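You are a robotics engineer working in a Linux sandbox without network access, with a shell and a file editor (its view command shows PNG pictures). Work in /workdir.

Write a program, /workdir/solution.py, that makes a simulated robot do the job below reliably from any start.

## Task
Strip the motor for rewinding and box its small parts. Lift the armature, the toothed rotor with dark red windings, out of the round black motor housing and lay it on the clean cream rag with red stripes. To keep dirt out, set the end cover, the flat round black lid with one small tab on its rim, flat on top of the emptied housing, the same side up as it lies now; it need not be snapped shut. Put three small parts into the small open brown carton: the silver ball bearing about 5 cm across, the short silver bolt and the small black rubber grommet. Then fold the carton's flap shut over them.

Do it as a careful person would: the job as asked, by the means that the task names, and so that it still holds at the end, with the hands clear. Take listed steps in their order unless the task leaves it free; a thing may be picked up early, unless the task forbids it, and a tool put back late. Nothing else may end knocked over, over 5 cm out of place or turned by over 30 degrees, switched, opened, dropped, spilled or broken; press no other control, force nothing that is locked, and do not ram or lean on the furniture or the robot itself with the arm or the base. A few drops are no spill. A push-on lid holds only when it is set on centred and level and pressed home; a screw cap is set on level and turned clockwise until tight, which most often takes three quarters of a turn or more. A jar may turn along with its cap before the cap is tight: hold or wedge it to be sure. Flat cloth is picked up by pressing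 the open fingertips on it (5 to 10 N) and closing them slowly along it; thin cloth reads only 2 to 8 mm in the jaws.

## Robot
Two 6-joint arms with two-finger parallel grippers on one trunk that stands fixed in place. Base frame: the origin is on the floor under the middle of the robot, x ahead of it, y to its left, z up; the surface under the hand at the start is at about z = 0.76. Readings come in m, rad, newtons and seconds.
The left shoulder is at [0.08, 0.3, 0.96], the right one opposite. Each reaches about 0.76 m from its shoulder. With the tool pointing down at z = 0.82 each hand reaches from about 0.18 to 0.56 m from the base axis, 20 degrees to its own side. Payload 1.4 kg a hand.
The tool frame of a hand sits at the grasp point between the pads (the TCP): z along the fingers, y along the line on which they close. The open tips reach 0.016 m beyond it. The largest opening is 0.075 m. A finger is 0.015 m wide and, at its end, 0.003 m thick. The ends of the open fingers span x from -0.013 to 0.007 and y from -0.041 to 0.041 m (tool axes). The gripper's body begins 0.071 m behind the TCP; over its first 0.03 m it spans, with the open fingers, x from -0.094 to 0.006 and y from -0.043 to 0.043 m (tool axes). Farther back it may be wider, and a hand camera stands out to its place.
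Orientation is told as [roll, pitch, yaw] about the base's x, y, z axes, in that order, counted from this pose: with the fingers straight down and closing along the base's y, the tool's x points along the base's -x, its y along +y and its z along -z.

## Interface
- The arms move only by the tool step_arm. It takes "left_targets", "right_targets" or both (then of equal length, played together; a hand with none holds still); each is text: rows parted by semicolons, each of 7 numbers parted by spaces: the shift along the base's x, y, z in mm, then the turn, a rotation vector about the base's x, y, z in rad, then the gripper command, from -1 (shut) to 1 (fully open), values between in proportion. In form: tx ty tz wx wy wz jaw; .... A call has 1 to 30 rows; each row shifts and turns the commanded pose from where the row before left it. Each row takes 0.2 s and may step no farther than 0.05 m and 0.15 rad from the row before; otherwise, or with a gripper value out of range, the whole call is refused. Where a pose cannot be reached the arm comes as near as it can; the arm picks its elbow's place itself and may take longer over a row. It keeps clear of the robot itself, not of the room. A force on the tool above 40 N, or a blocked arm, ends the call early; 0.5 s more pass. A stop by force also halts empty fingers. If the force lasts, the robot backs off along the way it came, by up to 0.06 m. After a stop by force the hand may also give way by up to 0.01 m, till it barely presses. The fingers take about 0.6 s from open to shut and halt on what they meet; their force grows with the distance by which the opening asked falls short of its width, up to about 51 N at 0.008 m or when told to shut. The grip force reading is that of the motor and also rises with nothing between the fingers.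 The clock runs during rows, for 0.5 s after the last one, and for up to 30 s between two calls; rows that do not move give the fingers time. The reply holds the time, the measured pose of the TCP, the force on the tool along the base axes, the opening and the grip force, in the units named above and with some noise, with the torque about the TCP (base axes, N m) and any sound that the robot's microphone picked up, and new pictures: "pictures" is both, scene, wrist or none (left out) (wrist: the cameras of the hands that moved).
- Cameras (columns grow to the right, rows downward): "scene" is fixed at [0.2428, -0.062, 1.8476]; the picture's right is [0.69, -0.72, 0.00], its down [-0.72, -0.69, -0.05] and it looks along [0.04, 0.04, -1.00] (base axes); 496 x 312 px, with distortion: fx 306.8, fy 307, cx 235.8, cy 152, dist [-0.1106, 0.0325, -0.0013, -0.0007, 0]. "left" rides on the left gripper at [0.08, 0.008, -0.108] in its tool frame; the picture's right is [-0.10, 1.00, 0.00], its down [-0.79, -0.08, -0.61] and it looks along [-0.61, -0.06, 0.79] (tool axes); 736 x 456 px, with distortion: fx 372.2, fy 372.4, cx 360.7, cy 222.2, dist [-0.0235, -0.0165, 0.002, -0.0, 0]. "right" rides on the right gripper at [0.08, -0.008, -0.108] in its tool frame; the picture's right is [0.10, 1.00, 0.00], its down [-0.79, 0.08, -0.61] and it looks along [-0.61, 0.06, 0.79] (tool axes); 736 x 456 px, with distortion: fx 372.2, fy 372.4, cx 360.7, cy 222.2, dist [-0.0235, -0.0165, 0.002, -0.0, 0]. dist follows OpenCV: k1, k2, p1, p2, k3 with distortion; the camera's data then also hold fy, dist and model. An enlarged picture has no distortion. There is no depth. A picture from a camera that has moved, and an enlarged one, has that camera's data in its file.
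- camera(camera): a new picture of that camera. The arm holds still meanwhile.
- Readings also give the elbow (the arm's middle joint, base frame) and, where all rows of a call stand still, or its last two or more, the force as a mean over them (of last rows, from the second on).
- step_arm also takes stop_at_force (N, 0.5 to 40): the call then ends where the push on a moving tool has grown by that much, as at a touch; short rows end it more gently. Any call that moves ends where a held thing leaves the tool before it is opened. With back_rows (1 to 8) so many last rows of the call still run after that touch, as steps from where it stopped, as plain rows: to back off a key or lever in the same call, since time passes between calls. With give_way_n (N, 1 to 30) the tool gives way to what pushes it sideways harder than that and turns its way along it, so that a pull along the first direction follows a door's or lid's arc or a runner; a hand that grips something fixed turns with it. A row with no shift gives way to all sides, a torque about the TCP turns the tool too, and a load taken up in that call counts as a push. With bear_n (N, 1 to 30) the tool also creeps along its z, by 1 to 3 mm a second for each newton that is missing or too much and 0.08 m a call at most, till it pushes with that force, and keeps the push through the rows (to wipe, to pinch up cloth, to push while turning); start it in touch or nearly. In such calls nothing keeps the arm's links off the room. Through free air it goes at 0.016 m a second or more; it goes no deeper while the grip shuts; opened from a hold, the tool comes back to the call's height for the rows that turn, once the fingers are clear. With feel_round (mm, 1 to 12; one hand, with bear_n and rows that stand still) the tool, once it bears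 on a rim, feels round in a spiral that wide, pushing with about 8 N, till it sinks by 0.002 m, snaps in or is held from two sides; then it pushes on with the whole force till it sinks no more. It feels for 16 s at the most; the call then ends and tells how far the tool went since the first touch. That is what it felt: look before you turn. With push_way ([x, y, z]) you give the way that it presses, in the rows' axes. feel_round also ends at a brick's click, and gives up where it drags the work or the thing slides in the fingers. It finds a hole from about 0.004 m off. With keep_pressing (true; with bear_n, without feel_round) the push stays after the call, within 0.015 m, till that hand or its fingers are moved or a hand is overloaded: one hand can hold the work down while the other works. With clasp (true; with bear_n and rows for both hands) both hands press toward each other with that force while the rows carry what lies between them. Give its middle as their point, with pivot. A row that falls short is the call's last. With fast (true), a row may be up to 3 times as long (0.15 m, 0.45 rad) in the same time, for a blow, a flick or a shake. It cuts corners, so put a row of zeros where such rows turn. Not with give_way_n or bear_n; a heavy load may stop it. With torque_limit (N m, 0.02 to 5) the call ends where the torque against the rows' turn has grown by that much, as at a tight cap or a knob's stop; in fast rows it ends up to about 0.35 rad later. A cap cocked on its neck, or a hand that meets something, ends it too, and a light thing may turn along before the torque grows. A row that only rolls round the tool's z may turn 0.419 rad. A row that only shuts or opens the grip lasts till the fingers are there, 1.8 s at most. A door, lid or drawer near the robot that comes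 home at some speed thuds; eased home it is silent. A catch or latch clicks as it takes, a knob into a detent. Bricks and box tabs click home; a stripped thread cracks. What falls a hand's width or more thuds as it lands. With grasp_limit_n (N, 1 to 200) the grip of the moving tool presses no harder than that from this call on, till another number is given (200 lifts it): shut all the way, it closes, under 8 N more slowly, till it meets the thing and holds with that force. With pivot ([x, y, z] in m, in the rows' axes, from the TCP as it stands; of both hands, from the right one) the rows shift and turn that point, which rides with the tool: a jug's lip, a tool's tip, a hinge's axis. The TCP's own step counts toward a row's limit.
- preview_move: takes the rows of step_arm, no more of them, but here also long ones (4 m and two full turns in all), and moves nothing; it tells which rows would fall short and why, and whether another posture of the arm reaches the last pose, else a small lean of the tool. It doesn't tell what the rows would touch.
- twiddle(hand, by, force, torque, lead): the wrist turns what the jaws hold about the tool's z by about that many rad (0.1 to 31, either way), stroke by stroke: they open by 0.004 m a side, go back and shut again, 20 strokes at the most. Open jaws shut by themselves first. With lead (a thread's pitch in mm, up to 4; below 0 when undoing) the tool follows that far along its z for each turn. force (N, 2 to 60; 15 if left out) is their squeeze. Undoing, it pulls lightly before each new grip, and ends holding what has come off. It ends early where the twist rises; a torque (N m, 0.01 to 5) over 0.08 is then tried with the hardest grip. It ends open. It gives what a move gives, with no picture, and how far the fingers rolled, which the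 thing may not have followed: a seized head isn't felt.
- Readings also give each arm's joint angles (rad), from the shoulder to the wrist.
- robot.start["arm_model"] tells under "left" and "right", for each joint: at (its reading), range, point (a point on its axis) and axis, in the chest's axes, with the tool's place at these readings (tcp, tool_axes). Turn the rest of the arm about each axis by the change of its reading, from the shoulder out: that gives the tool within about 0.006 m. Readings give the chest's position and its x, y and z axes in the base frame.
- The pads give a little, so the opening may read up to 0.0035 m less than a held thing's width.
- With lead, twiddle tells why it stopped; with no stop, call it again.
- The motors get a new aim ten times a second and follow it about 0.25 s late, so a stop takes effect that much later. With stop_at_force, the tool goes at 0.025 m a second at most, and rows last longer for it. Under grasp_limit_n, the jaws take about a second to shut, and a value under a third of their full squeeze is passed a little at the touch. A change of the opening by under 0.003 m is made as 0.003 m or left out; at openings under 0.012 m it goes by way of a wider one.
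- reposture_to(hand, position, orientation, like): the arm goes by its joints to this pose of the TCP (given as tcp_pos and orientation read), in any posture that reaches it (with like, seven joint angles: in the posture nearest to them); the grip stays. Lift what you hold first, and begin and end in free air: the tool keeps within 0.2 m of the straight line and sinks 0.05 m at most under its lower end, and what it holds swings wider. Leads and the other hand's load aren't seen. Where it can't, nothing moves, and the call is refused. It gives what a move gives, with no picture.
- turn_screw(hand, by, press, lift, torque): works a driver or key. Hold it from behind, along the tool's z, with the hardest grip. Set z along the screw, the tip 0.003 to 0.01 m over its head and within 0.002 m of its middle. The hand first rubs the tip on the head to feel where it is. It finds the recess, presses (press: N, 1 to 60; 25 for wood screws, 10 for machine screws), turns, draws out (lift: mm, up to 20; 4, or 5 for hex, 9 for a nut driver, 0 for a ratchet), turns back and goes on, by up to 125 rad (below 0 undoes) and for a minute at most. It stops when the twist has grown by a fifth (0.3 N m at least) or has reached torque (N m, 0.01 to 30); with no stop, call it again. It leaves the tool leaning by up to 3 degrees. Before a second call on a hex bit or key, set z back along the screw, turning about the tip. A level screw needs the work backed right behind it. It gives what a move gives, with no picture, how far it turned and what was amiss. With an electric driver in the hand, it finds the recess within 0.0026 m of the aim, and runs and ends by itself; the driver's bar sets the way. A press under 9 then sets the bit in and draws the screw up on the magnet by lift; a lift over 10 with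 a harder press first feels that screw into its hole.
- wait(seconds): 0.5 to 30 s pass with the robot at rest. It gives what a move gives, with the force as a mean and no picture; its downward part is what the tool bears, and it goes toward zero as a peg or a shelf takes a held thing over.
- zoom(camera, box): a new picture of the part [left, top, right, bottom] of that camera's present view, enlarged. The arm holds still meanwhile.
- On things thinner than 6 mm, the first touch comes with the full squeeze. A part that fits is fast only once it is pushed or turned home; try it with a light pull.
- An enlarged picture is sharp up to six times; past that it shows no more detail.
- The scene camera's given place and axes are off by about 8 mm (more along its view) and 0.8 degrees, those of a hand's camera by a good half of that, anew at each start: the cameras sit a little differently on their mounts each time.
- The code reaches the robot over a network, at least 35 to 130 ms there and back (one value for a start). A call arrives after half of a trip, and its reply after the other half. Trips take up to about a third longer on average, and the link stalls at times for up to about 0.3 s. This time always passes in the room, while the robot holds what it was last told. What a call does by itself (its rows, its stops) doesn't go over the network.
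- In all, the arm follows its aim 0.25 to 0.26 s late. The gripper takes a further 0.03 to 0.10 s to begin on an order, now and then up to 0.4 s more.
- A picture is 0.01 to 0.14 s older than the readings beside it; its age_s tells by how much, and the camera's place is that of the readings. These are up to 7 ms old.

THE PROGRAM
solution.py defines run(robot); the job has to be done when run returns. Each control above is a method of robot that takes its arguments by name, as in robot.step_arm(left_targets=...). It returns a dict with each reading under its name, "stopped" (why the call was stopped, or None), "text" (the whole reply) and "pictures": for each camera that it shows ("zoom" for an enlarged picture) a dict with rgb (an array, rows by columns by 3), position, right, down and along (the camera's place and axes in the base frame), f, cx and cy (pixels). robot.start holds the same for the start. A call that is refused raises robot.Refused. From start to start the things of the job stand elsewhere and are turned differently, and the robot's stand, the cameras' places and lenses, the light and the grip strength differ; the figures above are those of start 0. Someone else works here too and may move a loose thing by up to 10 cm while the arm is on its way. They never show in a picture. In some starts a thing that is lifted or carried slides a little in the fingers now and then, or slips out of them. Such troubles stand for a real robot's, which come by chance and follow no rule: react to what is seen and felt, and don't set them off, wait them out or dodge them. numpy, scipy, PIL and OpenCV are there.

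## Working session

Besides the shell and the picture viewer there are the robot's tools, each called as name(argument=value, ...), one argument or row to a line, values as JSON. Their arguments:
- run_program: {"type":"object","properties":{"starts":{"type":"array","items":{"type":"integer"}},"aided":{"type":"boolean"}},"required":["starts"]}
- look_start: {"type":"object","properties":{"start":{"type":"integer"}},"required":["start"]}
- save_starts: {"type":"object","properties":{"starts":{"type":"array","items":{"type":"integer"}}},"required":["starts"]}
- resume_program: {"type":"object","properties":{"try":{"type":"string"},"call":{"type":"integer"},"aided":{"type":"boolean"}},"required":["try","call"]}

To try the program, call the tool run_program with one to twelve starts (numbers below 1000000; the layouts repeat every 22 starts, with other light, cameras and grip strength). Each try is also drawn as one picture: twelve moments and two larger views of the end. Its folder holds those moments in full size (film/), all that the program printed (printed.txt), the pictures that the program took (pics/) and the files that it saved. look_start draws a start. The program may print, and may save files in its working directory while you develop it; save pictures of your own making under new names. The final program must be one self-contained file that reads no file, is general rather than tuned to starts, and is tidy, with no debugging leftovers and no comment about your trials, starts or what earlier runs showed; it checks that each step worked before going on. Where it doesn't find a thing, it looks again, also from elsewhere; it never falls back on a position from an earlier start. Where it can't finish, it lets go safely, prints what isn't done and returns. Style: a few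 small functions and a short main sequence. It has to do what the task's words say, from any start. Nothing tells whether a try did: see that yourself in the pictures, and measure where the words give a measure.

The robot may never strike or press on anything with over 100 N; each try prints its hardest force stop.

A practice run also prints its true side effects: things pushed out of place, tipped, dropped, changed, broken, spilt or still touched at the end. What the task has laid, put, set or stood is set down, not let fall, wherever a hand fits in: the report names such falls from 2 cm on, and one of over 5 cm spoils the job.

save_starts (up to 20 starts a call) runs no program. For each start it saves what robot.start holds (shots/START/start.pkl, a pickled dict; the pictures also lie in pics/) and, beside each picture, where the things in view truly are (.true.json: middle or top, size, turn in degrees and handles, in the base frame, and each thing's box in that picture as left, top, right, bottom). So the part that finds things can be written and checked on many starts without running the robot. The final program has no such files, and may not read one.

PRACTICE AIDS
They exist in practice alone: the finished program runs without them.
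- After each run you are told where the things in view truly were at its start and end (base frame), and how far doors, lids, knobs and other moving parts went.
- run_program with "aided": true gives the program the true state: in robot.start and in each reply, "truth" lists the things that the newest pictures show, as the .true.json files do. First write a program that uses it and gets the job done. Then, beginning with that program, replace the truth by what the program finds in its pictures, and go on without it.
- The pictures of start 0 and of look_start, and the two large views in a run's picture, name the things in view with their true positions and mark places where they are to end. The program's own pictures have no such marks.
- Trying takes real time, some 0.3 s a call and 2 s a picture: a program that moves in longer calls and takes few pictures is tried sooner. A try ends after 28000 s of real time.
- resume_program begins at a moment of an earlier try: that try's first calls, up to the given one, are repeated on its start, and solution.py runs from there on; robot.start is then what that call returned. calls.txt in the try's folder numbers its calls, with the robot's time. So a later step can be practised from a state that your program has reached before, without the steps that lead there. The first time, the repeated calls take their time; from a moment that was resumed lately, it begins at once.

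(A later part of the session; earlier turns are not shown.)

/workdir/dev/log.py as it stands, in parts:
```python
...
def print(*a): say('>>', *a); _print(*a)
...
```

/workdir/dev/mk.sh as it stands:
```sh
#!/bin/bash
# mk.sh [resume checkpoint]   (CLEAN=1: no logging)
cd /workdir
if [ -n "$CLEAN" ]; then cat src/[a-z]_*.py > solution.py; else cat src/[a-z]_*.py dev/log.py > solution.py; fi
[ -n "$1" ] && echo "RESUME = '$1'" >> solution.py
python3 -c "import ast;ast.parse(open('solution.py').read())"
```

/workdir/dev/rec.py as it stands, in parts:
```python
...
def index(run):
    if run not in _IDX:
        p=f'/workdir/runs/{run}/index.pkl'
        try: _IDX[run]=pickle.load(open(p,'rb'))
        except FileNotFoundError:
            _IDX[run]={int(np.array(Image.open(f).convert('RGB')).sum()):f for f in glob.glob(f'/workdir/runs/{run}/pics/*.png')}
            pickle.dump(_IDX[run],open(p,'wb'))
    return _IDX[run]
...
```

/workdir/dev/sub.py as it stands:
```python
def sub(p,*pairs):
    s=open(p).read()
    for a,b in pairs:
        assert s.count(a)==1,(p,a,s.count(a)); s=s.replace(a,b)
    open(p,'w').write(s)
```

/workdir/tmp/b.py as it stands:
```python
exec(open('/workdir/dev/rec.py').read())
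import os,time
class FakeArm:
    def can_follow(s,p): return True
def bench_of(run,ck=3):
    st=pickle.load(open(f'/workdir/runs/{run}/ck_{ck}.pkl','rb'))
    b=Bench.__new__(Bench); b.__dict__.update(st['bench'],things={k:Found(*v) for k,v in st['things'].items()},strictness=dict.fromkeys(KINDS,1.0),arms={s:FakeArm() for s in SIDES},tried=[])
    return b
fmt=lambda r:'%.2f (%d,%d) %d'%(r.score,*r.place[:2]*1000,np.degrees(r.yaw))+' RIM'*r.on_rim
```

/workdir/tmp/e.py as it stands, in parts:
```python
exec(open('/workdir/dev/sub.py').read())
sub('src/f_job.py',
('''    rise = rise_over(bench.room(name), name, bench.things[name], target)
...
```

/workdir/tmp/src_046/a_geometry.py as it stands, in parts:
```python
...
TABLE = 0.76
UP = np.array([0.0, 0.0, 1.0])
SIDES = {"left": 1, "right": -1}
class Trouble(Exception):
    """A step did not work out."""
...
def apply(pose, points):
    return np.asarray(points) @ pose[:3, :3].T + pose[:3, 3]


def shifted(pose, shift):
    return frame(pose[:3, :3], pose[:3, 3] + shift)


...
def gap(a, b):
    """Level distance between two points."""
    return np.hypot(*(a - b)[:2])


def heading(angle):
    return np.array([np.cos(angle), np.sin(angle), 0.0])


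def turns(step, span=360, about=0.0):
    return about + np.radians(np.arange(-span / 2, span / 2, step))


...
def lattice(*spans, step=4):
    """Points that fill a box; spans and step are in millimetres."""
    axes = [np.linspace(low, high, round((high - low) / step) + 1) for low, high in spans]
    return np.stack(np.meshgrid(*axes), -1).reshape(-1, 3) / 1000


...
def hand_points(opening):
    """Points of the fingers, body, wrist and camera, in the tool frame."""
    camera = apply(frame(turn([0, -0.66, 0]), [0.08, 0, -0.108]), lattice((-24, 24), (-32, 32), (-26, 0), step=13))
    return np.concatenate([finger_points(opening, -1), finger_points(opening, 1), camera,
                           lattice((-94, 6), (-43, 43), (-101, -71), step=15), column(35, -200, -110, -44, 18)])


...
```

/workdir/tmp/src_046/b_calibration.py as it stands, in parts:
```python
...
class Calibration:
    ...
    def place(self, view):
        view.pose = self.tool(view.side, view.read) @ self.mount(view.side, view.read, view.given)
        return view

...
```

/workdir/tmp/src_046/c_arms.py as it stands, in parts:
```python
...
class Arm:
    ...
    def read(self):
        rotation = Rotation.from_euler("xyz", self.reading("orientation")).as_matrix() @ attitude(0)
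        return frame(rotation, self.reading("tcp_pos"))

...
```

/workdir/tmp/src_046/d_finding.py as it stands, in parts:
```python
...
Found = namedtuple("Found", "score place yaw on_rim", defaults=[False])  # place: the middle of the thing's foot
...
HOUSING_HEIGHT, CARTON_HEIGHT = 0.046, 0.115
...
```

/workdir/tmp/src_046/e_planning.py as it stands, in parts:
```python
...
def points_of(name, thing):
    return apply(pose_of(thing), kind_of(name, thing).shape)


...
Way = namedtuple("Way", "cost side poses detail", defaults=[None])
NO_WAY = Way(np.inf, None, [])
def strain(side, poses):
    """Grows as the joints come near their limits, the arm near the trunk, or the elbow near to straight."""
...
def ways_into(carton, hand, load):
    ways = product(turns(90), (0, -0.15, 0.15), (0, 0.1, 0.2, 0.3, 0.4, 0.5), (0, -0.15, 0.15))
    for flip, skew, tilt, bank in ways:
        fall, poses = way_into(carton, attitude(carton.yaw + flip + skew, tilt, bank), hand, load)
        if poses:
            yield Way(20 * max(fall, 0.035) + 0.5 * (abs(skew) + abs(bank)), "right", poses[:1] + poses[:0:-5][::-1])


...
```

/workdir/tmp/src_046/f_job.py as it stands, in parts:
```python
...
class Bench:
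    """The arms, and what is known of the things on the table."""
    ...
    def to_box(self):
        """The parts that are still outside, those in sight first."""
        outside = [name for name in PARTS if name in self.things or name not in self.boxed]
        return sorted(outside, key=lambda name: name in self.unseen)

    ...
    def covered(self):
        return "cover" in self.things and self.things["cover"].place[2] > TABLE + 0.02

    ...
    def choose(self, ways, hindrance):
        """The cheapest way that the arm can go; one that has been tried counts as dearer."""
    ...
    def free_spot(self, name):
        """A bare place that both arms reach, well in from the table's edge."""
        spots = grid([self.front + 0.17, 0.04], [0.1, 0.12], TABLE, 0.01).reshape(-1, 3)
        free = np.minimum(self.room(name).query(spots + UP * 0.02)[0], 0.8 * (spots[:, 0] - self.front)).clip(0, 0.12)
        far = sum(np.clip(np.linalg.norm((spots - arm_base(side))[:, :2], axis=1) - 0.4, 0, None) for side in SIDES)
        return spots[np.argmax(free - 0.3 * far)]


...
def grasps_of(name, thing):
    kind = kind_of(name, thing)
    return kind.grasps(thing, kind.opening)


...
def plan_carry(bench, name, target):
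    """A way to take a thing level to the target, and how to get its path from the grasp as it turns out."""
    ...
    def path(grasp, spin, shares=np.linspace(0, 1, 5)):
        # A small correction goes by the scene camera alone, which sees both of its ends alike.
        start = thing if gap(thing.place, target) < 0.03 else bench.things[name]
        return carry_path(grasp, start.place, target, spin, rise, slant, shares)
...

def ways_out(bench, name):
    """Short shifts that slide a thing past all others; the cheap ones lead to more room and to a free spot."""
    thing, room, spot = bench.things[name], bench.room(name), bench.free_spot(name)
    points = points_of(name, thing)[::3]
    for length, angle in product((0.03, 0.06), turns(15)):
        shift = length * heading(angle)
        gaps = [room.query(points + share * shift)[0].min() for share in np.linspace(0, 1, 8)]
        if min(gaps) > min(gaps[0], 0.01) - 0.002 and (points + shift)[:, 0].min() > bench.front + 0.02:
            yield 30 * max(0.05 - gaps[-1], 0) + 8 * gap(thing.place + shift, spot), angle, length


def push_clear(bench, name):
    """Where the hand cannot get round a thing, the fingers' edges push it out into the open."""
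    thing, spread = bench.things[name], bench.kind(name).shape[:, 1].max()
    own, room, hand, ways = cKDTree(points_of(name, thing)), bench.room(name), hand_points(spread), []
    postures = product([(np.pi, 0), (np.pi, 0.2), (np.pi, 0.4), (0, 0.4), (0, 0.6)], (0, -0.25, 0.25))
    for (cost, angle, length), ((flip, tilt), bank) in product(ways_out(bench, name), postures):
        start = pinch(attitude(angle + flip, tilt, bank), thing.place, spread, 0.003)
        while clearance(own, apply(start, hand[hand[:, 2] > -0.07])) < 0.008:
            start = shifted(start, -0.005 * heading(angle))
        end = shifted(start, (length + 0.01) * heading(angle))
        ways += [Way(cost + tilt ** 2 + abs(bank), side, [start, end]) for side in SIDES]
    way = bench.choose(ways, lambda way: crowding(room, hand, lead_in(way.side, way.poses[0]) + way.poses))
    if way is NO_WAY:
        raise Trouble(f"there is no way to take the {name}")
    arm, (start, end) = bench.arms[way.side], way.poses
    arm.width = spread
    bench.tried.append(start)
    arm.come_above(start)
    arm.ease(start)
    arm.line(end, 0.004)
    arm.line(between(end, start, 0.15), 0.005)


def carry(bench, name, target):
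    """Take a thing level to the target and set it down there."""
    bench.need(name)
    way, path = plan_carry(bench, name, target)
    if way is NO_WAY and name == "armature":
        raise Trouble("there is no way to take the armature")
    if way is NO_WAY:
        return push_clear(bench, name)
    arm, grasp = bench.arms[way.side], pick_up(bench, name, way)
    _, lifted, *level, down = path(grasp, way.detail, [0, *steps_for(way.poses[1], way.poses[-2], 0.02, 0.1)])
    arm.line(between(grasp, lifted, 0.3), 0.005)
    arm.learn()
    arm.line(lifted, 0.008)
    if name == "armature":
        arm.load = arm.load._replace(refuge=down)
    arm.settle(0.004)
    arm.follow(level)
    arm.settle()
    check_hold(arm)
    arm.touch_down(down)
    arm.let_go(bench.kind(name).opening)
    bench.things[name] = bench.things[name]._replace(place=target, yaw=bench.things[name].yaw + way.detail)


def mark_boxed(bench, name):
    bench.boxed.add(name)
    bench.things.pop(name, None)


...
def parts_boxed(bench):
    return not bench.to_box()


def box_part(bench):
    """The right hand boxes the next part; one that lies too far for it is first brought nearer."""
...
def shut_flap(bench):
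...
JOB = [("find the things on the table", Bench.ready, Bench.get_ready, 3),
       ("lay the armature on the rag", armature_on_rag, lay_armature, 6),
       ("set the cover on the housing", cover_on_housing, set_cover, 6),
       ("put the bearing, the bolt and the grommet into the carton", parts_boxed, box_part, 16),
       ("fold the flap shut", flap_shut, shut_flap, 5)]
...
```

View /workdir/tmp/a.png

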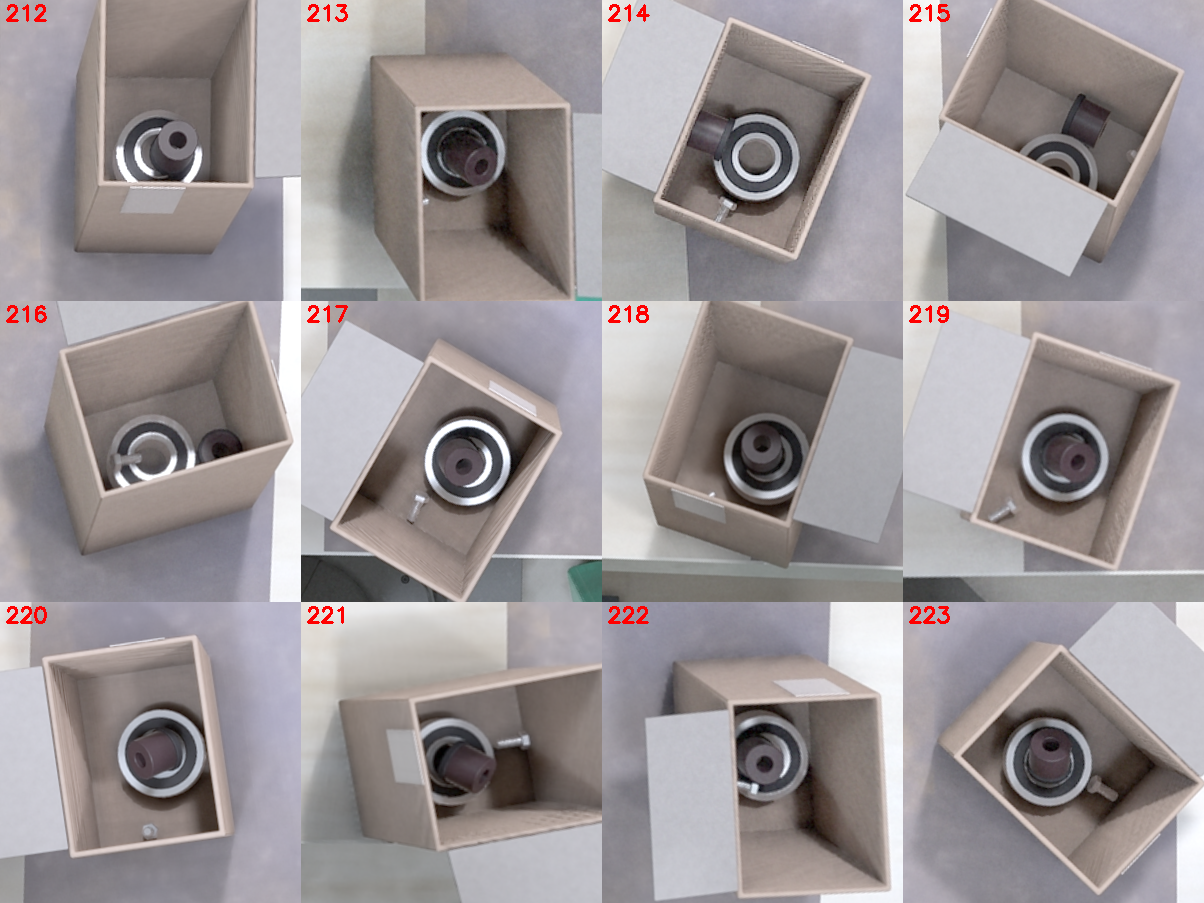

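```bash
cd /workdir && ls -d runs/*start122*; d=$(ls -d runs/*start122* | head -1); grep -B14 -A8 -m1 Setback $d/log.txt | cut -c1-190; echo; grep -l "held thing left\|slipped out" runs/03[136]_*/log.txt runs/04[47]_*/log.txt | while read f; do echo -n "$f: "; grep -E "PICK|Setback.*(held thing|slipped)" $f | awk '/PICK/{p=$NF} /Setback/{printf "%s ", p}'; tail -2 $f | head -1 | cut -c1-80; done
```

```text
runs/033_start122
runs/034_start122
runs/035_start122
[157  218] way left cost 0.00 slope 0.00 detail 0.0 joints [-0.27  0.2   2.52  0.43  0.    1.12]
[157  218] PICK bearing
[160  235]    left bearing 0.89 [2 1] 0
[163  238]    left bearing 0.86 [ 1 -1] 0
[166  247] jaws 0 -> 0.0184 58.1 miss [-0.9  0.1  2.4] [0.2 0.6 0.3]
[174  261] touch miss [-0.5  1.1  7.3] [ 0.3  0.3 -0.1] steps 1 [-0.7  1.4  7.6] [1.2, -2.9, 5.3] [1.0, -0.1, 6.7]
[175  263] jaws 0.03 -> 0.0297 0.0 miss [-0.1  0.3  0.8] [-0.1  0.2  0. ]
[194  273] way right cost 0.00 slope 0.00 detail None joints [0.72 0.51 2.04 0.59 0.   1.41]
[194  273] PICK bearing
[197  288]    right bearing 0.89 [1 1] 0
[200  291]    right bearing 0.88 [1 0] 0
[203  295] jaws 0 -> 0.0174 58.0 miss [2.6 2.7 3.5] [ 0.8 -0.2  0.3]
[205  299]    ! heard: thud
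[205  299]    ! STOP stopped in row 7 (right hand): the held thing left the tool; the commanded pose is now the measured one
[205  299] >> Setback: the right arm stopped: stopped in row 7 (right hand): the held thing left the tool; the commanded pose is now the measured one.
[206  300]    ! heard: thud
[206  300] jaws 0 -> 0.0 42.1 miss [-0.2 -0.1 -0.5] [-0.2 -0.   0. ]
[207  302] jaws 0.012 -> 0.012 0.0 miss [ 0.  -0.2 -0.5] [-0.2 -0.   0. ]
[225  309]    scene bearing near ['0.02 (7,-7) 0']
[225  309]    scene bearing all ['0.54 (425,248) 0', '0.35 (601,301) 0']
[225  309]    locate bearing 1 False
[244  355]    locate bearing 9 False
[263  396]    locate bearing 18 False

runs/031_start112/log.txt: armature armature [497  693] >> The job is done.
runs/031_start118/log.txt: cover bearing [397  572] >> The job is done.
runs/031_start120/log.txt: bearing [464  602] >> The job is done.
runs/033_start122/log.txt: bearing [564  576] >> Not done: put the bearing, the bolt and the grommet into the carto
runs/033_start129/log.txt: cover cover [465  584] >> The job is done.
runs/036_start142/log.txt: bearing [369  459] >> The job is done.
runs/036_start144/log.txt: bearing [1001 1480] >> Not done: put the bearing, the bolt and the grommet into the cart
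runs/036_start149/log.txt: cover [355  489] >> The job is done.
runs/036_start151/log.txt: bolt [404  572] >> The job is done.
runs/036_start153/log.txt: bearing [1050 1526] >> Not done: put the bearing, the bolt and the grommet into the cart
runs/044_start205/log.txt: cover [193  210] >> Not done: set the cover on the housing; put the bearing, the bolt 
runs/044_start208/log.txt: bearing [454  555] >> The job is done.
runs/044_start211/log.txt: cover [411  551] >> The job is done.
runs/047_start219/log.txt: armature cover [417  585] >> The job is done.
```

```bash
cd /workdir && cat > tmp/lay.py <<'E'
exec(open('/workdir/tmp/b.py').read())
L={}
for d in sorted(glob.glob('/workdir/runs/04[47]_start*')):
    run=os.path.basename(d); n=int(run[-3:])
    b=bench_of(run,1); L[n%22]=run
    h=b.things['housing'].place
    print(n%22, 'front %.3f'%b.front, ' | '.join('%s %4d %4d %4d'%(k[:4],*b.things[k].place[:2]*1000,np.degrees(b.things[k].yaw)%360) if k in b.things else k+' -' for k in ('housing','cover','carton','bearing','bolt','grommet')))
E
python3 tmp/lay.py | sort -n
```

```text
0 front 0.205 hous  421  221    0 | cove  446   38  358 | cart  317 -178    8 | bear  313  228    0 | bolt  313  159  285 | grom  225  108    0
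1 front 0.259 hous  472  178    0 | cove  501   -1    0 | cart  316 -105  100 | bear  313  183    0 | bolt  386   69  157 | grom  386    8    0
2 front 0.265 hous  477  211    0 | cove  452    0  267 | cart  385 -226    2 | bear  336  271    0 | bolt  304  108  135 | grom  372   -1    0
2 front 0.265 hous  478  210    0 | cove  452    0  267 | cart  387 -228    3 | bear  336  272    0 | bolt  306  108  135 | grom  371   -2    0
3 front 0.202 hous  416  178    0 | cove  447   -2    0 | cart  356 -242  225 | bear  272  223    0 | bolt  235   67   97 | grom  266  -76    0
3 front 0.205 hous  416  177    0 | cove  447   -3    0 | cart  357 -243  225 | bear  273  222    0 | bolt  236   67   97 | grom  267  -77    0
4 front 0.313 hous  527  225    0 | cove  555   44  358 | cart  370 -127  123 | bear  395  280    0 | bolt  378  193  330 | grom  517  127    0
5 front 0.265 hous  479  239    0 | cove  455   62   81 | cart  347 -120  225 | bear  306  243    0 | bolt  383  269   59 | grom  286   49    0
6 front 0.253 hous  467  221    0 | cove  420   58  277 | cart  403 -128  265 | bear  358  201    0 | bolt  432  132    0 | grom  298   82    0
7 front 0.211 hous  426  217    0 | cove  450   38  358 | cart  376 -137  154 | bear  257  292    0 | bolt  235  129  270 | grom  281  104    0
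8 front 0.217 hous  433  217    0 | cove  458   36  358 | cart  312 -194   65 | bear  266  207    0 | bolt  313   86  300 | grom  368   91    0
9 front 0.253 hous  463  234    0 | cove  496   56    1 | cart  404 -132  277 | bear  284  202    0 | bolt  355  178  247 | grom  294   16    0
10 front 0.259 hous  474  228    0 | cove  502   47    0 | cart  348  -99  122 | bear  305  163    0 | bolt  277  271   45 | grom  365  129    0
11 front 0.208 hous  420  231    0 | cove  386   42   87 | cart  374 -104  122 | bear  312  297    0 | bolt  292  215   22 | grom  290  114    0
12 front 0.211 hous  426  225    0 | cove  413   48   93 | cart  388 -227  167 | bear  251  279    0 | bolt  322  160  277 | grom  239   84    0
13 front 0.211 hous  424  223    0 | cove  352   -9  339 | cart  265 -168  356 | bear  308  231    0 | bolt  281  126   52 | grom  375  112    0
14 front 0.202 hous  416  178    0 | cove  377    1  250 | cart  388 -236  180 | bear  271  140    0 | bolt  217   48  150 | grom  349   89    0
15 front 0.205 hous  416  229    0 | cove  446   49    0 | cart  294 -104  180 | bear  293  233    0 | bolt  417  145  315 | grom  245  164    0
16 front 0.208 hous  421  245    0 | cove  394   72   79 | cart  340 -126  337 | bear  315  243    0 | bolt  338  191  300 | grom  256   -2    0
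17 front 0.208 hous  421  234    0 | cove  455   56    1 | cart  374 -154   63 | bear  255  241    0 | bolt  282  174  345 | grom  346    7    0
18 front 0.271 hous  485  207    0 | cove  508   27  357 | cart  452 -207  285 | bear  371  245    0 | bolt  477   99   22 | grom  417  -16    0
19 front 0.214 hous  427  224    0 | cove  455   43  358 | cart  278 -174  330 | bear  241  230    0 | bolt  342  259    0 | grom  312   -8    0
20 front 0.223 hous  437  218    0 | cove  415   36   84 | cart  277  -98  160 | bear  249  173    0 | bolt  326   20  195 | grom  260   56    0
21 front 0.214 hous  428  183    0 | cove  459    3    0 | cart  295 -158  340 | bear  311  191    0 | bolt  328  125  315 | grom  320   65    0
```

```bash
cd /workdir && cat > dev/stress.py <<'E'
# stress.py first last : plan the whole job on random layouts (no robot)
import sys
exec(open('/workdir/tmp/b.py').read())
def layout(seed):
    g=np.random.default_rng(seed); b=bench_of('047_start217',1)
    d=np.array([g.choice([0,0,0,.05,.05,.1]),g.choice([0,0,-.05]),0])+np.append(g.normal(0,.007,2),0)
    b.clutter=b.clutter+d; b.front+=d[0]
    b.things={k:b.things[k]._replace(place=b.things[k].place+d) for k in ('armature','housing','rag','cover')}
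    R=dict(cover=(.35,.45,-.01,.08),carton=(.27,.40,-.24,-.09),bearing=(.24,.34,.14,.31),grommet=(.225,.43,-.08,.17),bolt=(.22,.43,.0,.28))
    for k,(x0,x1,y0,y1) in R.items():
        if k=='cover' and g.random()<.4: continue
        b.things.pop(k,None)
        while True:
            t=Found(1,np.array([g.uniform(x0,x1)+d[0],g.uniform(y0,y1)+d[1]*(k!='carton'),TABLE]),g.uniform(-np.pi,np.pi))
            P=np.concatenate([points_of(n,x) for n,x in b.things.items()]+[b.clutter, b.things['rag'].place+lattice((-100,100),(-100,100),(0,0),step=10)])
            if cKDTree(P[:,:2]).query(points_of(k,t)[:,:2])[0].min()>0.014: break
        b.things[k]=t
    b.unseen=set(); b.boxed=set(); return b
class Stop(Exception): pass
log=[]
oc=Bench.choose
def ch(s,w,h):
    r=oc(s,w,h); s.last=r; return r
Bench.choose=ch
def _pick(b,name,way):
    log.append('%s:%s%.1f'%(name[:4],way.side[0],way.cost)+'!'*(way.cost>3).item() if hasattr(way.cost,'item') else str(way.cost))
    b.grasp=way.poses[0]; raise Stop
pick_up=_pick
def _above(s,p): raise Stop
FakeArm.come_above=_above
o_carry=carry
def carry(b,name,target):
    try: o_carry(b,name,target)
    except Stop:
        if log and log[-1].startswith(name[:4]) and b.last.detail is not None:
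            b.things[name]=b.things[name]._replace(place=target,yaw=b.things[name].yaw+b.last.detail)
        else:
            sh=(b.last.poses[1]-b.last.poses[0])[:3,3]; log.append('PUSH!'+name)
            b.things[name]=b.things[name]._replace(place=b.things[name].place+0.7*sh)
if __name__=='__main__':
  for seed in range(int(sys.argv[1]),int(sys.argv[2])):
    b=layout(seed); log.clear(); desc=' '.join('%s(%d,%d,%d)'%(k[:4],*t.place[:2]*1000,np.degrees(t.yaw)) for k,t in b.things.items() if k not in('armature','rag'))
    try:
        for _,done,act,n in JOB[1:3]:
            for i in range(4):
                if done(b): break
                act(b)
            else: log.append('FAIL!')
        for i in range(12):
            if parts_boxed(b): break
            name=b.to_box()[0]
            try: box_part(b)
            except Stop:
                load=apply(np.linalg.inv(b.grasp),points_of(name,b.things[name]))
                w=b.choose(ways_into(b.things['carton'],hand_points(dict(bearing=.055,bolt=.016,grommet=.028)[name]),load[::3]),lambda w:0)
                log.append('in%.1f'%w.cost+'!'*bool(w.cost>2)); mark_boxed(b,name)
        else: log.append('FAIL!')
        try: shut_flap(b)
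        except Stop: log.append('flap:%s%.1f'%(b.last.side[0],b.last.cost)+'!'*bool(b.last.cost>2))
    except Trouble as t: log.append('TROUBLE! '+str(t))
    s=' '.join(log); print(seed,s,desc if '!' in s else '',flush=True)
E
(OMP_NUM_THREADS=1 timeout 560 python3 dev/stress.py 0 60 > tmp/s0.txt 2>&1 &) ; OMP_NUM_THREADS=1 timeout 560 python3 dev/stress.py 100 160 > tmp/s1.txt 2>&1; wc -l tmp/s0.txt tmp/s1.txt; head -5 tmp/s0.txt; grep -h '!' tmp/s0.txt tmp/s1.txt
```

```text
   60 tmp/s0.txt
   60 tmp/s1.txt
  120 total
0 arma:l0.2 cove:l1.0 bear:l0.4 bear:r1.1 in1.2 bolt:l1.7 bolt:r1.3 in0.8 grom:r0.0 in0.9 flap:l0.1 
1 arma:l0.1 cove:l0.1 bear:l0.1 bear:r0.0 in1.1 bolt:l0.1 bolt:r0.1 in0.7 grom:r0.0 in0.7 flap:r0.3 
2 arma:l0.2 cove:l1.1 bear:r0.2 in1.0 bolt:r0.1 in0.7 grom:r0.1 in0.7 flap:r0.9 
3 arma:l0.2 cove:l0.3 bear:r0.4 in1.0 bolt:r0.0 in0.7 grom:r0.2 in0.7 flap:r0.9 
4 arma:l0.2 cove:l0.5 bear:l0.0 bear:r0.0 in1.1 bolt:r0.0 in0.7 grom:r0.0 in0.7 flap:l1.0 
13 arma:l0.2 PUSH!cover cove:l0.4 bear:l0.1 bear:r0.2 in1.0 bolt:l0.4 bolt:r0.2 in0.7 grom:r0.0 in0.7 flap:l0.1 hous(506,180,0) cove(533,0,-1) cart(358,-98,40) bear(318,251,174) grom(362,80,-150) bolt(390,185,-32)
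15 arma:l0.2 PUSH!cover PUSH!cover PUSH!cover PUSH!cover FAIL! bear:r0.2 in1.1 bolt:r0.0 in0.7 grom:r0.3 in0.7 flap:r0.1 hous(533,164,0) cove(560,-16,-1) cart(449,-218,78) bear(380,157,171) grom(490,70,19) bolt(407,4,12)
31 arma:l0.2 cove:l7.6! bear:r0.1 in1.1 bolt:l0.2 bolt:r0.0 in0.7 grom:r0.3 in0.7 flap:r1.1 hous(479,178,0) cove(469,-52,-161) cart(349,-176,-142) bear(320,145,-173) grom(449,98,6) bolt(405,120,58)
32 arma:l0.2 PUSH!cover cove:l4.1! bear:l0.0 bear:r0.3 in1.0 bolt:l0.2 bolt:r1.4 in0.7 grom:r0.0 in0.8 flap:r0.1 hous(533,224,0) cove(560,43,-1) cart(464,-94,168) bear(412,280,-14) grom(395,55,36) bolt(516,114,18)
41 arma:l0.2 PUSH!cover cove:l0.8 bear:r0.1 in1.1 bolt:l0.2 bolt:r0.0 in0.7 grom:r0.4 in0.7 flap:r0.1 hous(479,174,0) cove(462,-29,43) cart(377,-150,171) bear(384,99,95) grom(309,-60,30) bolt(345,184,142)
52 arma:l0.2 cove:l3.9! bear:r0.2 in1.1 bolt:l0.2 bolt:r0.5 in0.8 grom:l0.6 grom:r0.2 in0.7 flap:l0.9 hous(529,223,0) cove(556,43,-1) cart(443,-94,-36) bear(343,180,160) grom(427,21,95) bolt(408,217,16)
55 arma:l0.2 PUSH!cover cove:l0.4 bear:r0.2 in1.0 bolt:r3.6! in0.7 grom:r0.0 in0.7 flap:r0.1 hous(506,172,0) cove(534,-8,-1) cart(413,-127,73) bear(413,99,-3) grom(373,18,-164) bolt(370,-29,169)
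103 arma:l0.2 cove:l6.7! bear:r0.3 in1.0 bolt:r0.0 in0.7 grom:r0.2 in0.7 flap:l0.1 hous(468,228,0) cove(476,3,-75) cart(373,-129,-21) bear(377,197,-139) grom(270,-73,42) bolt(330,76,-14)
120 arma:l0.1 PUSH!cover cove:l4.5! bear:r0.3 in1.0 bolt:r0.0 in0.7 grom:r0.0 in0.7 flap:l0.5 hous(434,174,0) cove(414,-9,15) cart(325,-93,52) bear(249,170,-55) grom(348,69,140) bolt(252,113,-21)
122 arma:l0.2 PUSH!cover cove:l0.8 bear:l0.0 bear:r0.0 in1.1 bolt:l0.1 bolt:r0.1 in0.9 grom:r0.0 in0.7 flap:r0.2 hous(524,174,0) cove(551,-6,-1) cart(473,-164,98) bear(344,244,152) grom(328,29,48) bolt(346,186,1)
124 arma:l0.2 PUSH!cover PUSH!cover PUSH!cover PUSH!cover FAIL! bear:r0.1 in1.1 bolt:r0.9 in0.7 grom:r0.0 in0.8 flap:l0.9 hous(523,166,0) cove(511,16,-115) cart(442,-173,-54) bear(369,109,176) grom(373,41,2) bolt(455,138,-161)
125 arma:l0.1 cove:l0.4 bear:r0.2 in1.1 bolt:r0.5 in0.7 grom:r0.0 in0.7 flap:r2.4! hous(408,172,0) cove(436,-7,-1) cart(264,-122,103) bear(308,143,-137) grom(331,52,-100) bolt(366,26,-160)
141 arma:l0.1 cove:l0.9 bear:r0.2 in1.0 bolt:r0.0 in0.7 grom:r3.1! in0.7 flap:l0.3 hous(440,174,0) cove(467,-6,-1) cart(352,-149,-41) bear(281,180,99) grom(289,-92,174) bolt(293,59,159)
146 arma:l0.2 PUSH!cover cove:l1.1 bear:r0.2 in1.1 bolt:l0.2 bolt:r0.1 in0.7 grom:r0.0 in0.7 flap:r0.9 hous(527,171,0) cove(554,-8,-1) cart(487,-216,-139) bear(412,101,-153) grom(453,20,-59) bolt(486,70,-13)
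147 arma:l0.1 PUSH!cover cove:l0.1 bear:r0.0 in1.1 bolt:l0.0 bolt:r0.0 in0.7 grom:r0.0 in0.7 flap:r1.0 hous(432,174,0) cove(432,-34,-143) cart(365,-179,-150) bear(302,111,-178) grom(229,-113,163) bolt(236,204,-162)
156 arma:l0.2 PUSH!cover cove:l0.4 bear:r0.3 in1.0 bolt:r0.2 in0.7 grom:r0.2 in0.7 flap:r0.1 hous(528,216,0) cove(555,36,-1) cart(403,-126,155) bear(413,169,-149) grom(504,-20,106) bolt(400,110,-124)
159 arma:l0.2 PUSH!cover cove:l0.5 bear:r0.2 in1.2 bolt:l0.1 bolt:r0.6 in0.7 grom:r0.0 in0.9 flap:r0.3 hous(519,179,0) cove(546,0,-1) cart(490,-182,179) bear(422,122,-58) grom(337,-103,-122) bolt(338,204,96)
```

```bash
cd /workdir && cat > tmp/t2.py <<'E'
import sys
s=open('/workdir/dev/stress.py').read().split("if __name__")[0]; exec(s)
for seed in map(int,sys.argv[1:]):
    b=layout(seed); b.things['armature']=b.things['armature']._replace(place=b.things['rag'].place)
    for i in range(3):
        t=b.things['cover']; spot=b.free_spot('cover')
        w=plan_carry(b,'cover',b.things['housing'].place+UP*HOUSING_HEIGHT)[0]; w2=plan_carry(b,'cover',spot)[0]
        print(seed,fmt(t),'spot',spot.round(2),'direct',w.side,round(w.cost,2),'to spot',w2.side,round(w2.cost,2),w2.detail)
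        if w is not NO_WAY and w.cost<2: break
        if w2 is not NO_WAY: b.things['cover']=t._replace(place=spot,yaw=t.yaw+w2.detail)
        else: carry(b,'cover',spot)
E
python3 tmp/t2.py 13 15 31 32 41 52 55 103 120 122 124 146 147 156 159
```

```text
13 0.83 (533,0) -1 spot [0.48 0.02 0.76] direct None inf to spot None inf None
13 0.83 (513,20) -1 spot [0.48 0.02 0.76] direct left 0.38 to spot left 0.43 -0.5235987755982989
15 0.83 (560,-16) -1 spot [ 0.41 -0.08  0.76] direct None inf to spot None inf None
15 0.83 (560,11) -1 spot [ 0.41 -0.08  0.76] direct None inf to spot None inf None
15 0.83 (546,-12) -1 spot [ 0.41 -0.08  0.76] direct None inf to spot None inf None
31 1.00 (469,-52) -161 spot [ 0.4  -0.01  0.76] direct left 7.61 to spot right 8.54 -1.0471975511965979
31 1.00 (395,-10) -221 spot [ 0.4  -0.01  0.76] direct left 0.1 to spot right 0.0 0.0
32 0.83 (560,43) -1 spot [0.42 0.15 0.76] direct None inf to spot None inf None
32 0.83 (540,23) -1 spot [0.42 0.15 0.76] direct left 4.06 to spot left 4.15 -0.5235987755982989
32 0.83 (419,150) -31 spot [0.42 0.15 0.76] direct left 0.29 to spot left 0.05 0.0
41 1.00 (462,-29) 43 spot [ 0.41 -0.02  0.76] direct None inf to spot right 7.8 -1.0471975511965979
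41 1.00 (405,-19) -16 spot [ 0.41 -0.02  0.76] direct left 0.29 to spot right 0.04 0.0
52 0.83 (556,43) -1 spot [0.42 0.11 0.76] direct left 3.93 to spot left 4.35 0.0
52 0.83 (415,110) -1 spot [0.42 0.11 0.76] direct left 0.27 to spot left 0.04 0.0
55 0.83 (534,-8) -1 spot [0.5  0.01 0.76] direct None inf to spot right 1.42 0.0
55 0.83 (503,10) -1 spot [0.5  0.01 0.76] direct left 0.37 to spot left 0.37 0.0
103 1.00 (476,3) -75 spot [0.43 0.01 0.76] direct left 6.69 to spot right 9.86 1.0471975511965976
103 1.00 (425,10) -15 spot [0.43 0.01 0.76] direct left 0.41 to spot left 0.43 0.0
120 1.00 (414,-9) 15 spot [0.29 0.02 0.76] direct None inf to spot None inf None
120 1.00 (390,4) 15 spot [0.29 0.02 0.76] direct left 4.48 to spot None inf None
120 1.00 (437,-7) 15 spot [0.29 0.02 0.76] direct None inf to spot None inf None
122 0.83 (551,-6) -1 spot [0.46 0.01 0.76] direct None inf to spot None inf None
122 0.83 (531,13) -1 spot [0.46 0.01 0.76] direct left 0.77 to spot left 0.77 0.0
124 1.00 (511,16) -115 spot [ 0.4  -0.04  0.76] direct None inf to spot None inf None
124 1.00 (484,9) -115 spot [ 0.4  -0.04  0.76] direct None inf to spot None inf None
124 1.00 (511,2) -115 spot [ 0.4  -0.04  0.76] direct None inf to spot None inf None
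146 0.83 (554,-8) -1 spot [ 0.42 -0.08  0.76] direct None inf to spot None inf None
146 0.83 (534,10) -1 spot [ 0.42 -0.08  0.76] direct left 1.13 to spot left 1.12 0.0
147 1.00 (432,-34) -143 spot [ 0.35 -0.02  0.76] direct None inf to spot None inf None
147 1.00 (384,-21) -143 spot [ 0.35 -0.02  0.76] direct left 0.11 to spot left 0.04 0.0
156 0.83 (555,36) -1 spot [0.41 0.01 0.76] direct None inf to spot None inf None
156 0.83 (548,63) -1 spot [0.41 0.01 0.76] direct left 0.43 to spot left 1.03 0.5235987755982988
159 0.83 (546,0) -1 spot [ 0.46 -0.02  0.76] direct None inf to spot None inf None
159 0.83 (526,18) -1 spot [ 0.46 -0.02  0.76] direct left 0.47 to spot left 0.47 0.0
```

```bash
cd /workdir && python3 - <<'E'
import sys; sys.path.insert(0,'dev')
from sub import sub
s=open('src/f_job.py').read()
a=s.index('def ways_out('); b=s.index('def push_clear(')
new='''def ways_out(bench, name):
    """Short shifts that slide a thing past all others; the cheap ones leave it easy to take, and nearer to a free spot."""
    thing, room, spot, hindrance = bench.things[name], bench.room(name), bench.free_spot(name), bench.hindrance(name)
    points, grasps = points_of(name, thing)[::3], [grasp for _, grasp in grasps_of(name, thing)]
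    for length, angle in product((0.03, 0.06), turns(15)):
        shift = length * heading(angle)
        gaps = [room.query(points + share * shift)[0].min() for share in np.linspace(0, 1, 8)]
        if min(gaps) > min(gaps[0], 0.01) - 0.002 and (points + shift)[:, 0].min() > bench.front + 0.02:
            ways = [Way(0, side, [shifted(grasp, shift)]) for side in SIDES for grasp in grasps[::1 + len(grasps) // 15]]
            bother = min((strain(way.side, way.poses) + hindrance(way) for way in ways if strain(way.side, way.poses) < 9),
                         default=9)
            yield min(bother, 9) + 8 * gap(thing.place + shift, spot), angle, length


'''
open('src/f_job.py','w').write(s[:a]+new+s[b:])
sub('src/f_job.py',('cover_on_housing, set_cover, 6','cover_on_housing, set_cover, 8'))
E
cat dev/off.py | head -8; dev/mk.sh; time python3 tmp/t2.py 13 15 32 41 55 120 122 124 146 147 156 159
```

```text
import sys,json,glob,pickle,numpy as np,cv2
from PIL import Image
src=''.join(open(f).read() for f in sorted(glob.glob('/workdir/src/[a-z]_*.py')))
exec(src+open('/workdir/dev/dbg.py').read(),globals())
def load(p):
    p=p[:-4] if p.endswith('.png') else p
    d=json.load(open(p+'.json')); d['rgb']=np.array(Image.open(p+'.png').convert('RGB')); return View(d)
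def save(im,p='/workdir/tmp/a.png'): Image.fromarray(np.clip(im,0,255).astype(np.uint8)).save(p)
13 0.83 (533,0) -1 spot [0.48 0.02 0.76] direct None inf to spot None inf None
13 0.83 (533,28) -1 spot [0.48 0.02 0.76] direct left 0.48 to spot left 0.54 -0.5235987755982989
15 0.83 (560,-16) -1 spot [ 0.41 -0.08  0.76] direct None inf to spot None inf None
15 0.83 (560,11) -1 spot [ 0.41 -0.08  0.76] direct None inf to spot None inf None
15 0.83 (525,-22) -1 spot [ 0.41 -0.08  0.76] direct None inf to spot right 0.46 0.0
32 0.83 (560,43) -1 spot [0.42 0.15 0.76] direct None inf to spot None inf None
32 0.83 (540,23) -1 spot [0.42 0.15 0.76] direct left 4.06 to spot left 4.15 -0.5235987755982989
32 0.83 (419,150) -31 spot [0.42 0.15 0.76] direct left 0.29 to spot left 0.05 0.0
41 1.00 (462,-29) 43 spot [ 0.41 -0.02  0.76] direct None inf to spot right 7.8 -1.0471975511965979
41 1.00 (405,-19) -16 spot [ 0.41 -0.02  0.76] direct left 0.29 to spot right 0.04 0.0
55 0.83 (534,-8) -1 spot [0.5  0.01 0.76] direct None inf to spot right 1.42 0.0
55 0.83 (503,10) -1 spot [0.5  0.01 0.76] direct left 0.37 to spot left 0.37 0.0
120 1.00 (414,-9) 15 spot [0.29 0.02 0.76] direct None inf to spot None inf None
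120 1.00 (394,10) 15 spot [0.29 0.02 0.76] direct left 2.12 to spot None inf None
120 1.00 (421,3) 15 spot [0.29 0.02 0.76] direct left 3.61 to spot None inf None
122 0.83 (551,-6) -1 spot [0.46 0.01 0.76] direct None inf to spot None inf None
122 0.83 (517,28) -1 spot [0.46 0.01 0.76] direct left 0.37 to spot left 0.37 0.0
124 1.00 (511,16) -115 spot [ 0.4  -0.04  0.76] direct None inf to spot None inf None
124 1.00 (469,41) -115 spot [ 0.4  -0.04  0.76] direct left 0.39 to spot left 0.46 -0.5235987755982989
146 0.83 (554,-8) -1 spot [ 0.42 -0.08  0.76] direct None inf to spot None inf None
146 0.83 (520,-43) -1 spot [ 0.42 -0.08  0.76] direct None inf to spot right 1.15 0.0
146 0.83 (423,-79) -1 spot [ 0.42 -0.08  0.76] direct left 0.37 to spot right 0.04 0.0
147 1.00 (432,-34) -143 spot [ 0.35 -0.02  0.76] direct None inf to spot None inf None
147 1.00 (384,-21) -143 spot [ 0.35 -0.02  0.76] direct left 0.11 to spot left 0.04 0.0
156 0.83 (555,36) -1 spot [0.41 0.01 0.76] direct None inf to spot None inf None
156 0.83 (548,63) -1 spot [0.41 0.01 0.76] direct left 0.43 to spot left 1.03 0.5235987755982988
159 0.83 (546,0) -1 spot [ 0.46 -0.02  0.76] direct None inf to spot None inf None
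159 0.83 (512,-35) -1 spot [ 0.46 -0.02  0.76] direct None inf to spot right 1.09 0.0
159 0.83 (455,-19) -1 spot [ 0.46 -0.02  0.76] direct left 0.28 to spot right 0.16 0.0
real	0m59.626s
user	0m59.502s
sys	0m0.129s
```

```bash
cd /workdir && python3 - <<'E'
import sys; sys.path.insert(0,'dev')
from sub import sub
sub('src/f_job.py',('''    if way is NO_WAY and name == "armature":
        raise Trouble("there is no way to take the armature")
    if way is NO_WAY:
        return push_clear(bench, name)
''','''    if way is NO_WAY:
        return bring_out(bench, name)
'''),('''def carry(bench, name, target):
''','''def bring_out(bench, name):
    """A thing that cannot be taken straight to its goal is carried to a free spot first, or else pushed clear."""
    if name == "armature" or name == "cover" and bench.covered():
        raise Trouble(f"there is no way to take the {name}")
    spot = bench.free_spot(name)
    if gap(bench.things[name].place, spot) > 0.03 and plan_carry(bench, name, spot)[0] is not NO_WAY:
        carry(bench, name, spot)
    else:
        push_clear(bench, name)


def carry(bench, name, target):
'''))
sub('dev/stress.py',("    try: o_carry(b,name,target)\n","    try: o_carry(b,name,target)\n"))
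E
dev/mk.sh
(OMP_NUM_THREADS=1 timeout 560 python3 dev/stress.py 200 290 > tmp/s0.txt 2>&1 &) ; OMP_NUM_THREADS=1 timeout 560 python3 dev/stress.py 120 200 > tmp/s1.txt 2>&1; sleep 20; wc -l tmp/s0.txt tmp/s1.txt; grep -h '!' tmp/s0.txt tmp/s1.txt | cut -c1-250
```

```text
   90 tmp/s0.txt
   80 tmp/s1.txt
  170 total
201 arma:l0.1 PUSH!cover cove:l0.8 bear:l0.0 bear:r0.0 in1.1 bolt:r0.4 in0.7 grom:r0.0 in0.7 flap:r1.0 hous(423,159,0) cove(414,-27,-125) cart(331,-156,-124) bear(236,208,-88) grom(239,-91,-96) bolt(305,160,-160)
203 arma:l0.1 cove:l0.4 bear:r0.4 in1.0 bolt:r0.2 in0.7 grom:l5.2! grom:r0.0 in0.7 flap:l0.1 hous(425,180,0) cove(452,0,-1) cart(308,-110,42) bear(281,218,138) grom(396,-72,165) bolt(303,23,173)
210 arma:l0.1 PUSH!cover cove:l0.3 bear:r0.3 in1.0 bolt:l0.1 bolt:r0.0 in0.7 grom:r0.0 in0.7 flap:r0.3 hous(423,178,0) cove(347,-5,-31) cart(379,-134,-162) bear(309,159,173) grom(239,112,-7) bolt(251,188,-101)
215 arma:l0.2 PUSH!cover cove:l0.4 bear:r0.2 in1.0 bolt:r0.1 in0.7 grom:r0.0 in0.7 flap:r0.1 hous(525,172,0) cove(552,-7,-1) cart(426,-153,135) bear(370,143,-97) grom(367,26,162) bolt(324,99,-145)
218 arma:l0.2 PUSH!cover cove:l0.7 bear:r0.0 in1.1 bolt:r0.0 in0.7 grom:r0.1 in0.7 flap:r1.3 hous(471,178,0) cove(409,-32,-105) cart(317,-169,111) bear(296,146,-8) grom(430,52,158) bolt(332,30,-52)
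225 arma:l0.2 cove:l3.5! bear:r0.3 in1.0 bolt:r0.1 in0.8 grom:r0.0 in0.8 flap:l0.9 hous(519,212,0) cove(546,32,-1) cart(446,-104,-36) bear(404,188,152) grom(417,51,-71) bolt(326,140,48)
226 arma:l0.2 cove:r12.9! cove:l4.6! bear:r0.3 in1.0 bolt:l0.1 bolt:r0.3 in0.7 grom:l0.7 grom:r0.1 in0.7 flap:r0.1 hous(539,162,0) cove(523,-61,-15) cart(388,-121,54) bear(393,176,85) grom(379,0,0) bolt(386,130,166)
229 arma:l0.2 cove:l0.6 bear:r0.2 in1.0 bolt:r0.0 in0.7 grom:l3.2! grom:r0.0 in0.7 flap:r0.1 hous(482,174,0) cove(509,-5,-1) cart(405,-181,70) bear(329,159,100) grom(435,-100,-59) bolt(287,18,171)
260 arma:l0.2 PUSH!cover cove:r2.0 cove:l0.9 bear:r0.2 in1.1 bolt:r0.4 in0.7 grom:r0.0 in0.8 flap:l0.1 hous(530,178,0) cove(557,-2,-1) cart(441,-229,1) bear(399,102,-37) grom(428,36,-11) bolt(372,160,71)
271 arma:l0.2 PUSH!cover cove:l0.4 bear:r0.1 in1.1 bolt:l0.0 bolt:r0.3 in0.7 grom:r0.0 in0.7 flap:l0.9 hous(518,185,0) cove(545,4,-1) cart(385,-163,-67) bear(358,114,3) grom(452,3,-100) bolt(348,238,91)
287 arma:l0.2 cove:l0.4 bear:r0.4 in1.0 bolt:r0.0 in0.7 grom:r0.3 in0.7 flap:r2.2! hous(522,173,0) cove(523,24,-29) cart(444,-238,-95) bear(401,196,119) grom(466,113,-142) bolt(316,14,122)
120 arma:l0.1 PUSH!cover cove:l2.1 bear:r0.3 in1.0 bolt:r0.0 in0.7 grom:r0.0 in0.7 flap:l0.5 hous(434,174,0) cove(414,-9,15) cart(325,-93,52) bear(249,170,-55) grom(348,69,140) bolt(252,113,-21)
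122 arma:l0.2 PUSH!cover cove:l0.4 bear:l0.0 bear:r0.0 in1.1 bolt:l0.1 bolt:r0.1 in0.9 grom:r0.0 in0.7 flap:r0.2 hous(524,174,0) cove(551,-6,-1) cart(473,-164,98) bear(344,244,152) grom(328,29,48) bolt(346,186,1)
124 arma:l0.2 PUSH!cover cove:l0.4 bear:r0.1 in1.1 bolt:r1.0 in0.7 grom:r0.0 in0.8 flap:l0.9 hous(523,166,0) cove(511,16,-115) cart(442,-173,-54) bear(369,109,176) grom(373,41,2) bolt(455,138,-161)
125 arma:l0.1 cove:l0.4 bear:r0.2 in1.1 bolt:r0.5 in0.7 grom:r0.0 in0.7 flap:r2.4! hous(408,172,0) cove(436,-7,-1) cart(264,-122,103) bear(308,143,-137) grom(331,52,-100) bolt(366,26,-160)
141 arma:l0.1 cove:l0.9 bear:r0.2 in1.0 bolt:r0.0 in0.7 grom:r3.1! in0.7 flap:l0.3 hous(440,174,0) cove(467,-6,-1) cart(352,-149,-41) bear(281,180,99) grom(289,-92,174) bolt(293,59,159)
146 arma:l0.2 PUSH!cover cove:r1.2 cove:l0.4 bear:r0.2 in1.1 bolt:l0.2 bolt:r0.1 in0.7 grom:r0.0 in0.7 flap:r0.9 hous(527,171,0) cove(554,-8,-1) cart(487,-216,-139) bear(412,101,-153) grom(453,20,-59) bolt(486,70,-13)
147 arma:l0.1 PUSH!cover cove:l0.1 bear:r0.0 in1.1 bolt:l0.0 bolt:r0.0 in0.7 grom:r0.0 in0.7 flap:r1.0 hous(432,174,0) cove(432,-34,-143) cart(365,-179,-150) bear(302,111,-178) grom(229,-113,163) bolt(236,204,-162)
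156 arma:l0.2 PUSH!cover cove:l0.4 bear:r0.3 in1.0 bolt:r0.2 in0.7 grom:r0.2 in0.7 flap:r0.1 hous(528,216,0) cove(555,36,-1) cart(403,-126,155) bear(413,169,-149) grom(504,-20,106) bolt(400,110,-124)
159 arma:l0.2 PUSH!cover cove:r1.1 cove:l0.3 bear:r0.2 in1.2 bolt:l0.1 bolt:r0.6 in0.7 grom:r0.0 in0.9 flap:r0.3 hous(519,179,0) cove(546,0,-1) cart(490,-182,179) bear(422,122,-58) grom(337,-103,-122) bolt(338,204,96)
161 arma:l0.2 PUSH!cover cove:l0.4 bear:l0.0 bear:r0.3 in1.0 bolt:l0.5 bolt:r1.3 in0.8 grom:r0.0 in0.7 flap:r0.8 hous(536,233,0) cove(563,53,-1) cart(455,-214,105) bear(373,227,13) grom(451,-9,-20) bolt(484,23,127)
165 arma:l0.2 PUSH!cover cove:l4.1! bear:r0.2 in1.0 bolt:r0.0 in0.7 grom:r1.9 in0.7 flap:r0.7 hous(482,224,0) cove(490,1,-139) cart(394,-120,131) bear(345,167,69) grom(322,-58,-18) bolt(281,99,142)
166 arma:l0.2 TROUBLE! there is no way to take the cover hous(534,183,0) cove(561,2,-1) cart(498,-139,-23) bear(361,156,157) grom(400,119,-10) bolt(328,93,81)
179 arma:l0.2 PUSH!cover cove:l0.4 bear:r0.3 in1.0 bolt:l0.1 bolt:r0.1 in0.8 grom:r0.8 in0.7 flap:l0.9 hous(524,168,0) cove(551,-11,-1) cart(462,-218,-64) bear(424,151,163) grom(410,-134,33) bolt(383,205,36)
183 arma:l0.2 PUSH!cover cove:l0.8 bear:r0.2 in1.0 bolt:l1.9 bolt:r0.2 in0.9 grom:l0.2 grom:r0.2 in0.7 flap:r0.1 hous(529,181,0) cove(557,0,-1) cart(472,-128,129) bear(378,156,15) grom(518,100,-165) bolt(453,175,131)
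```

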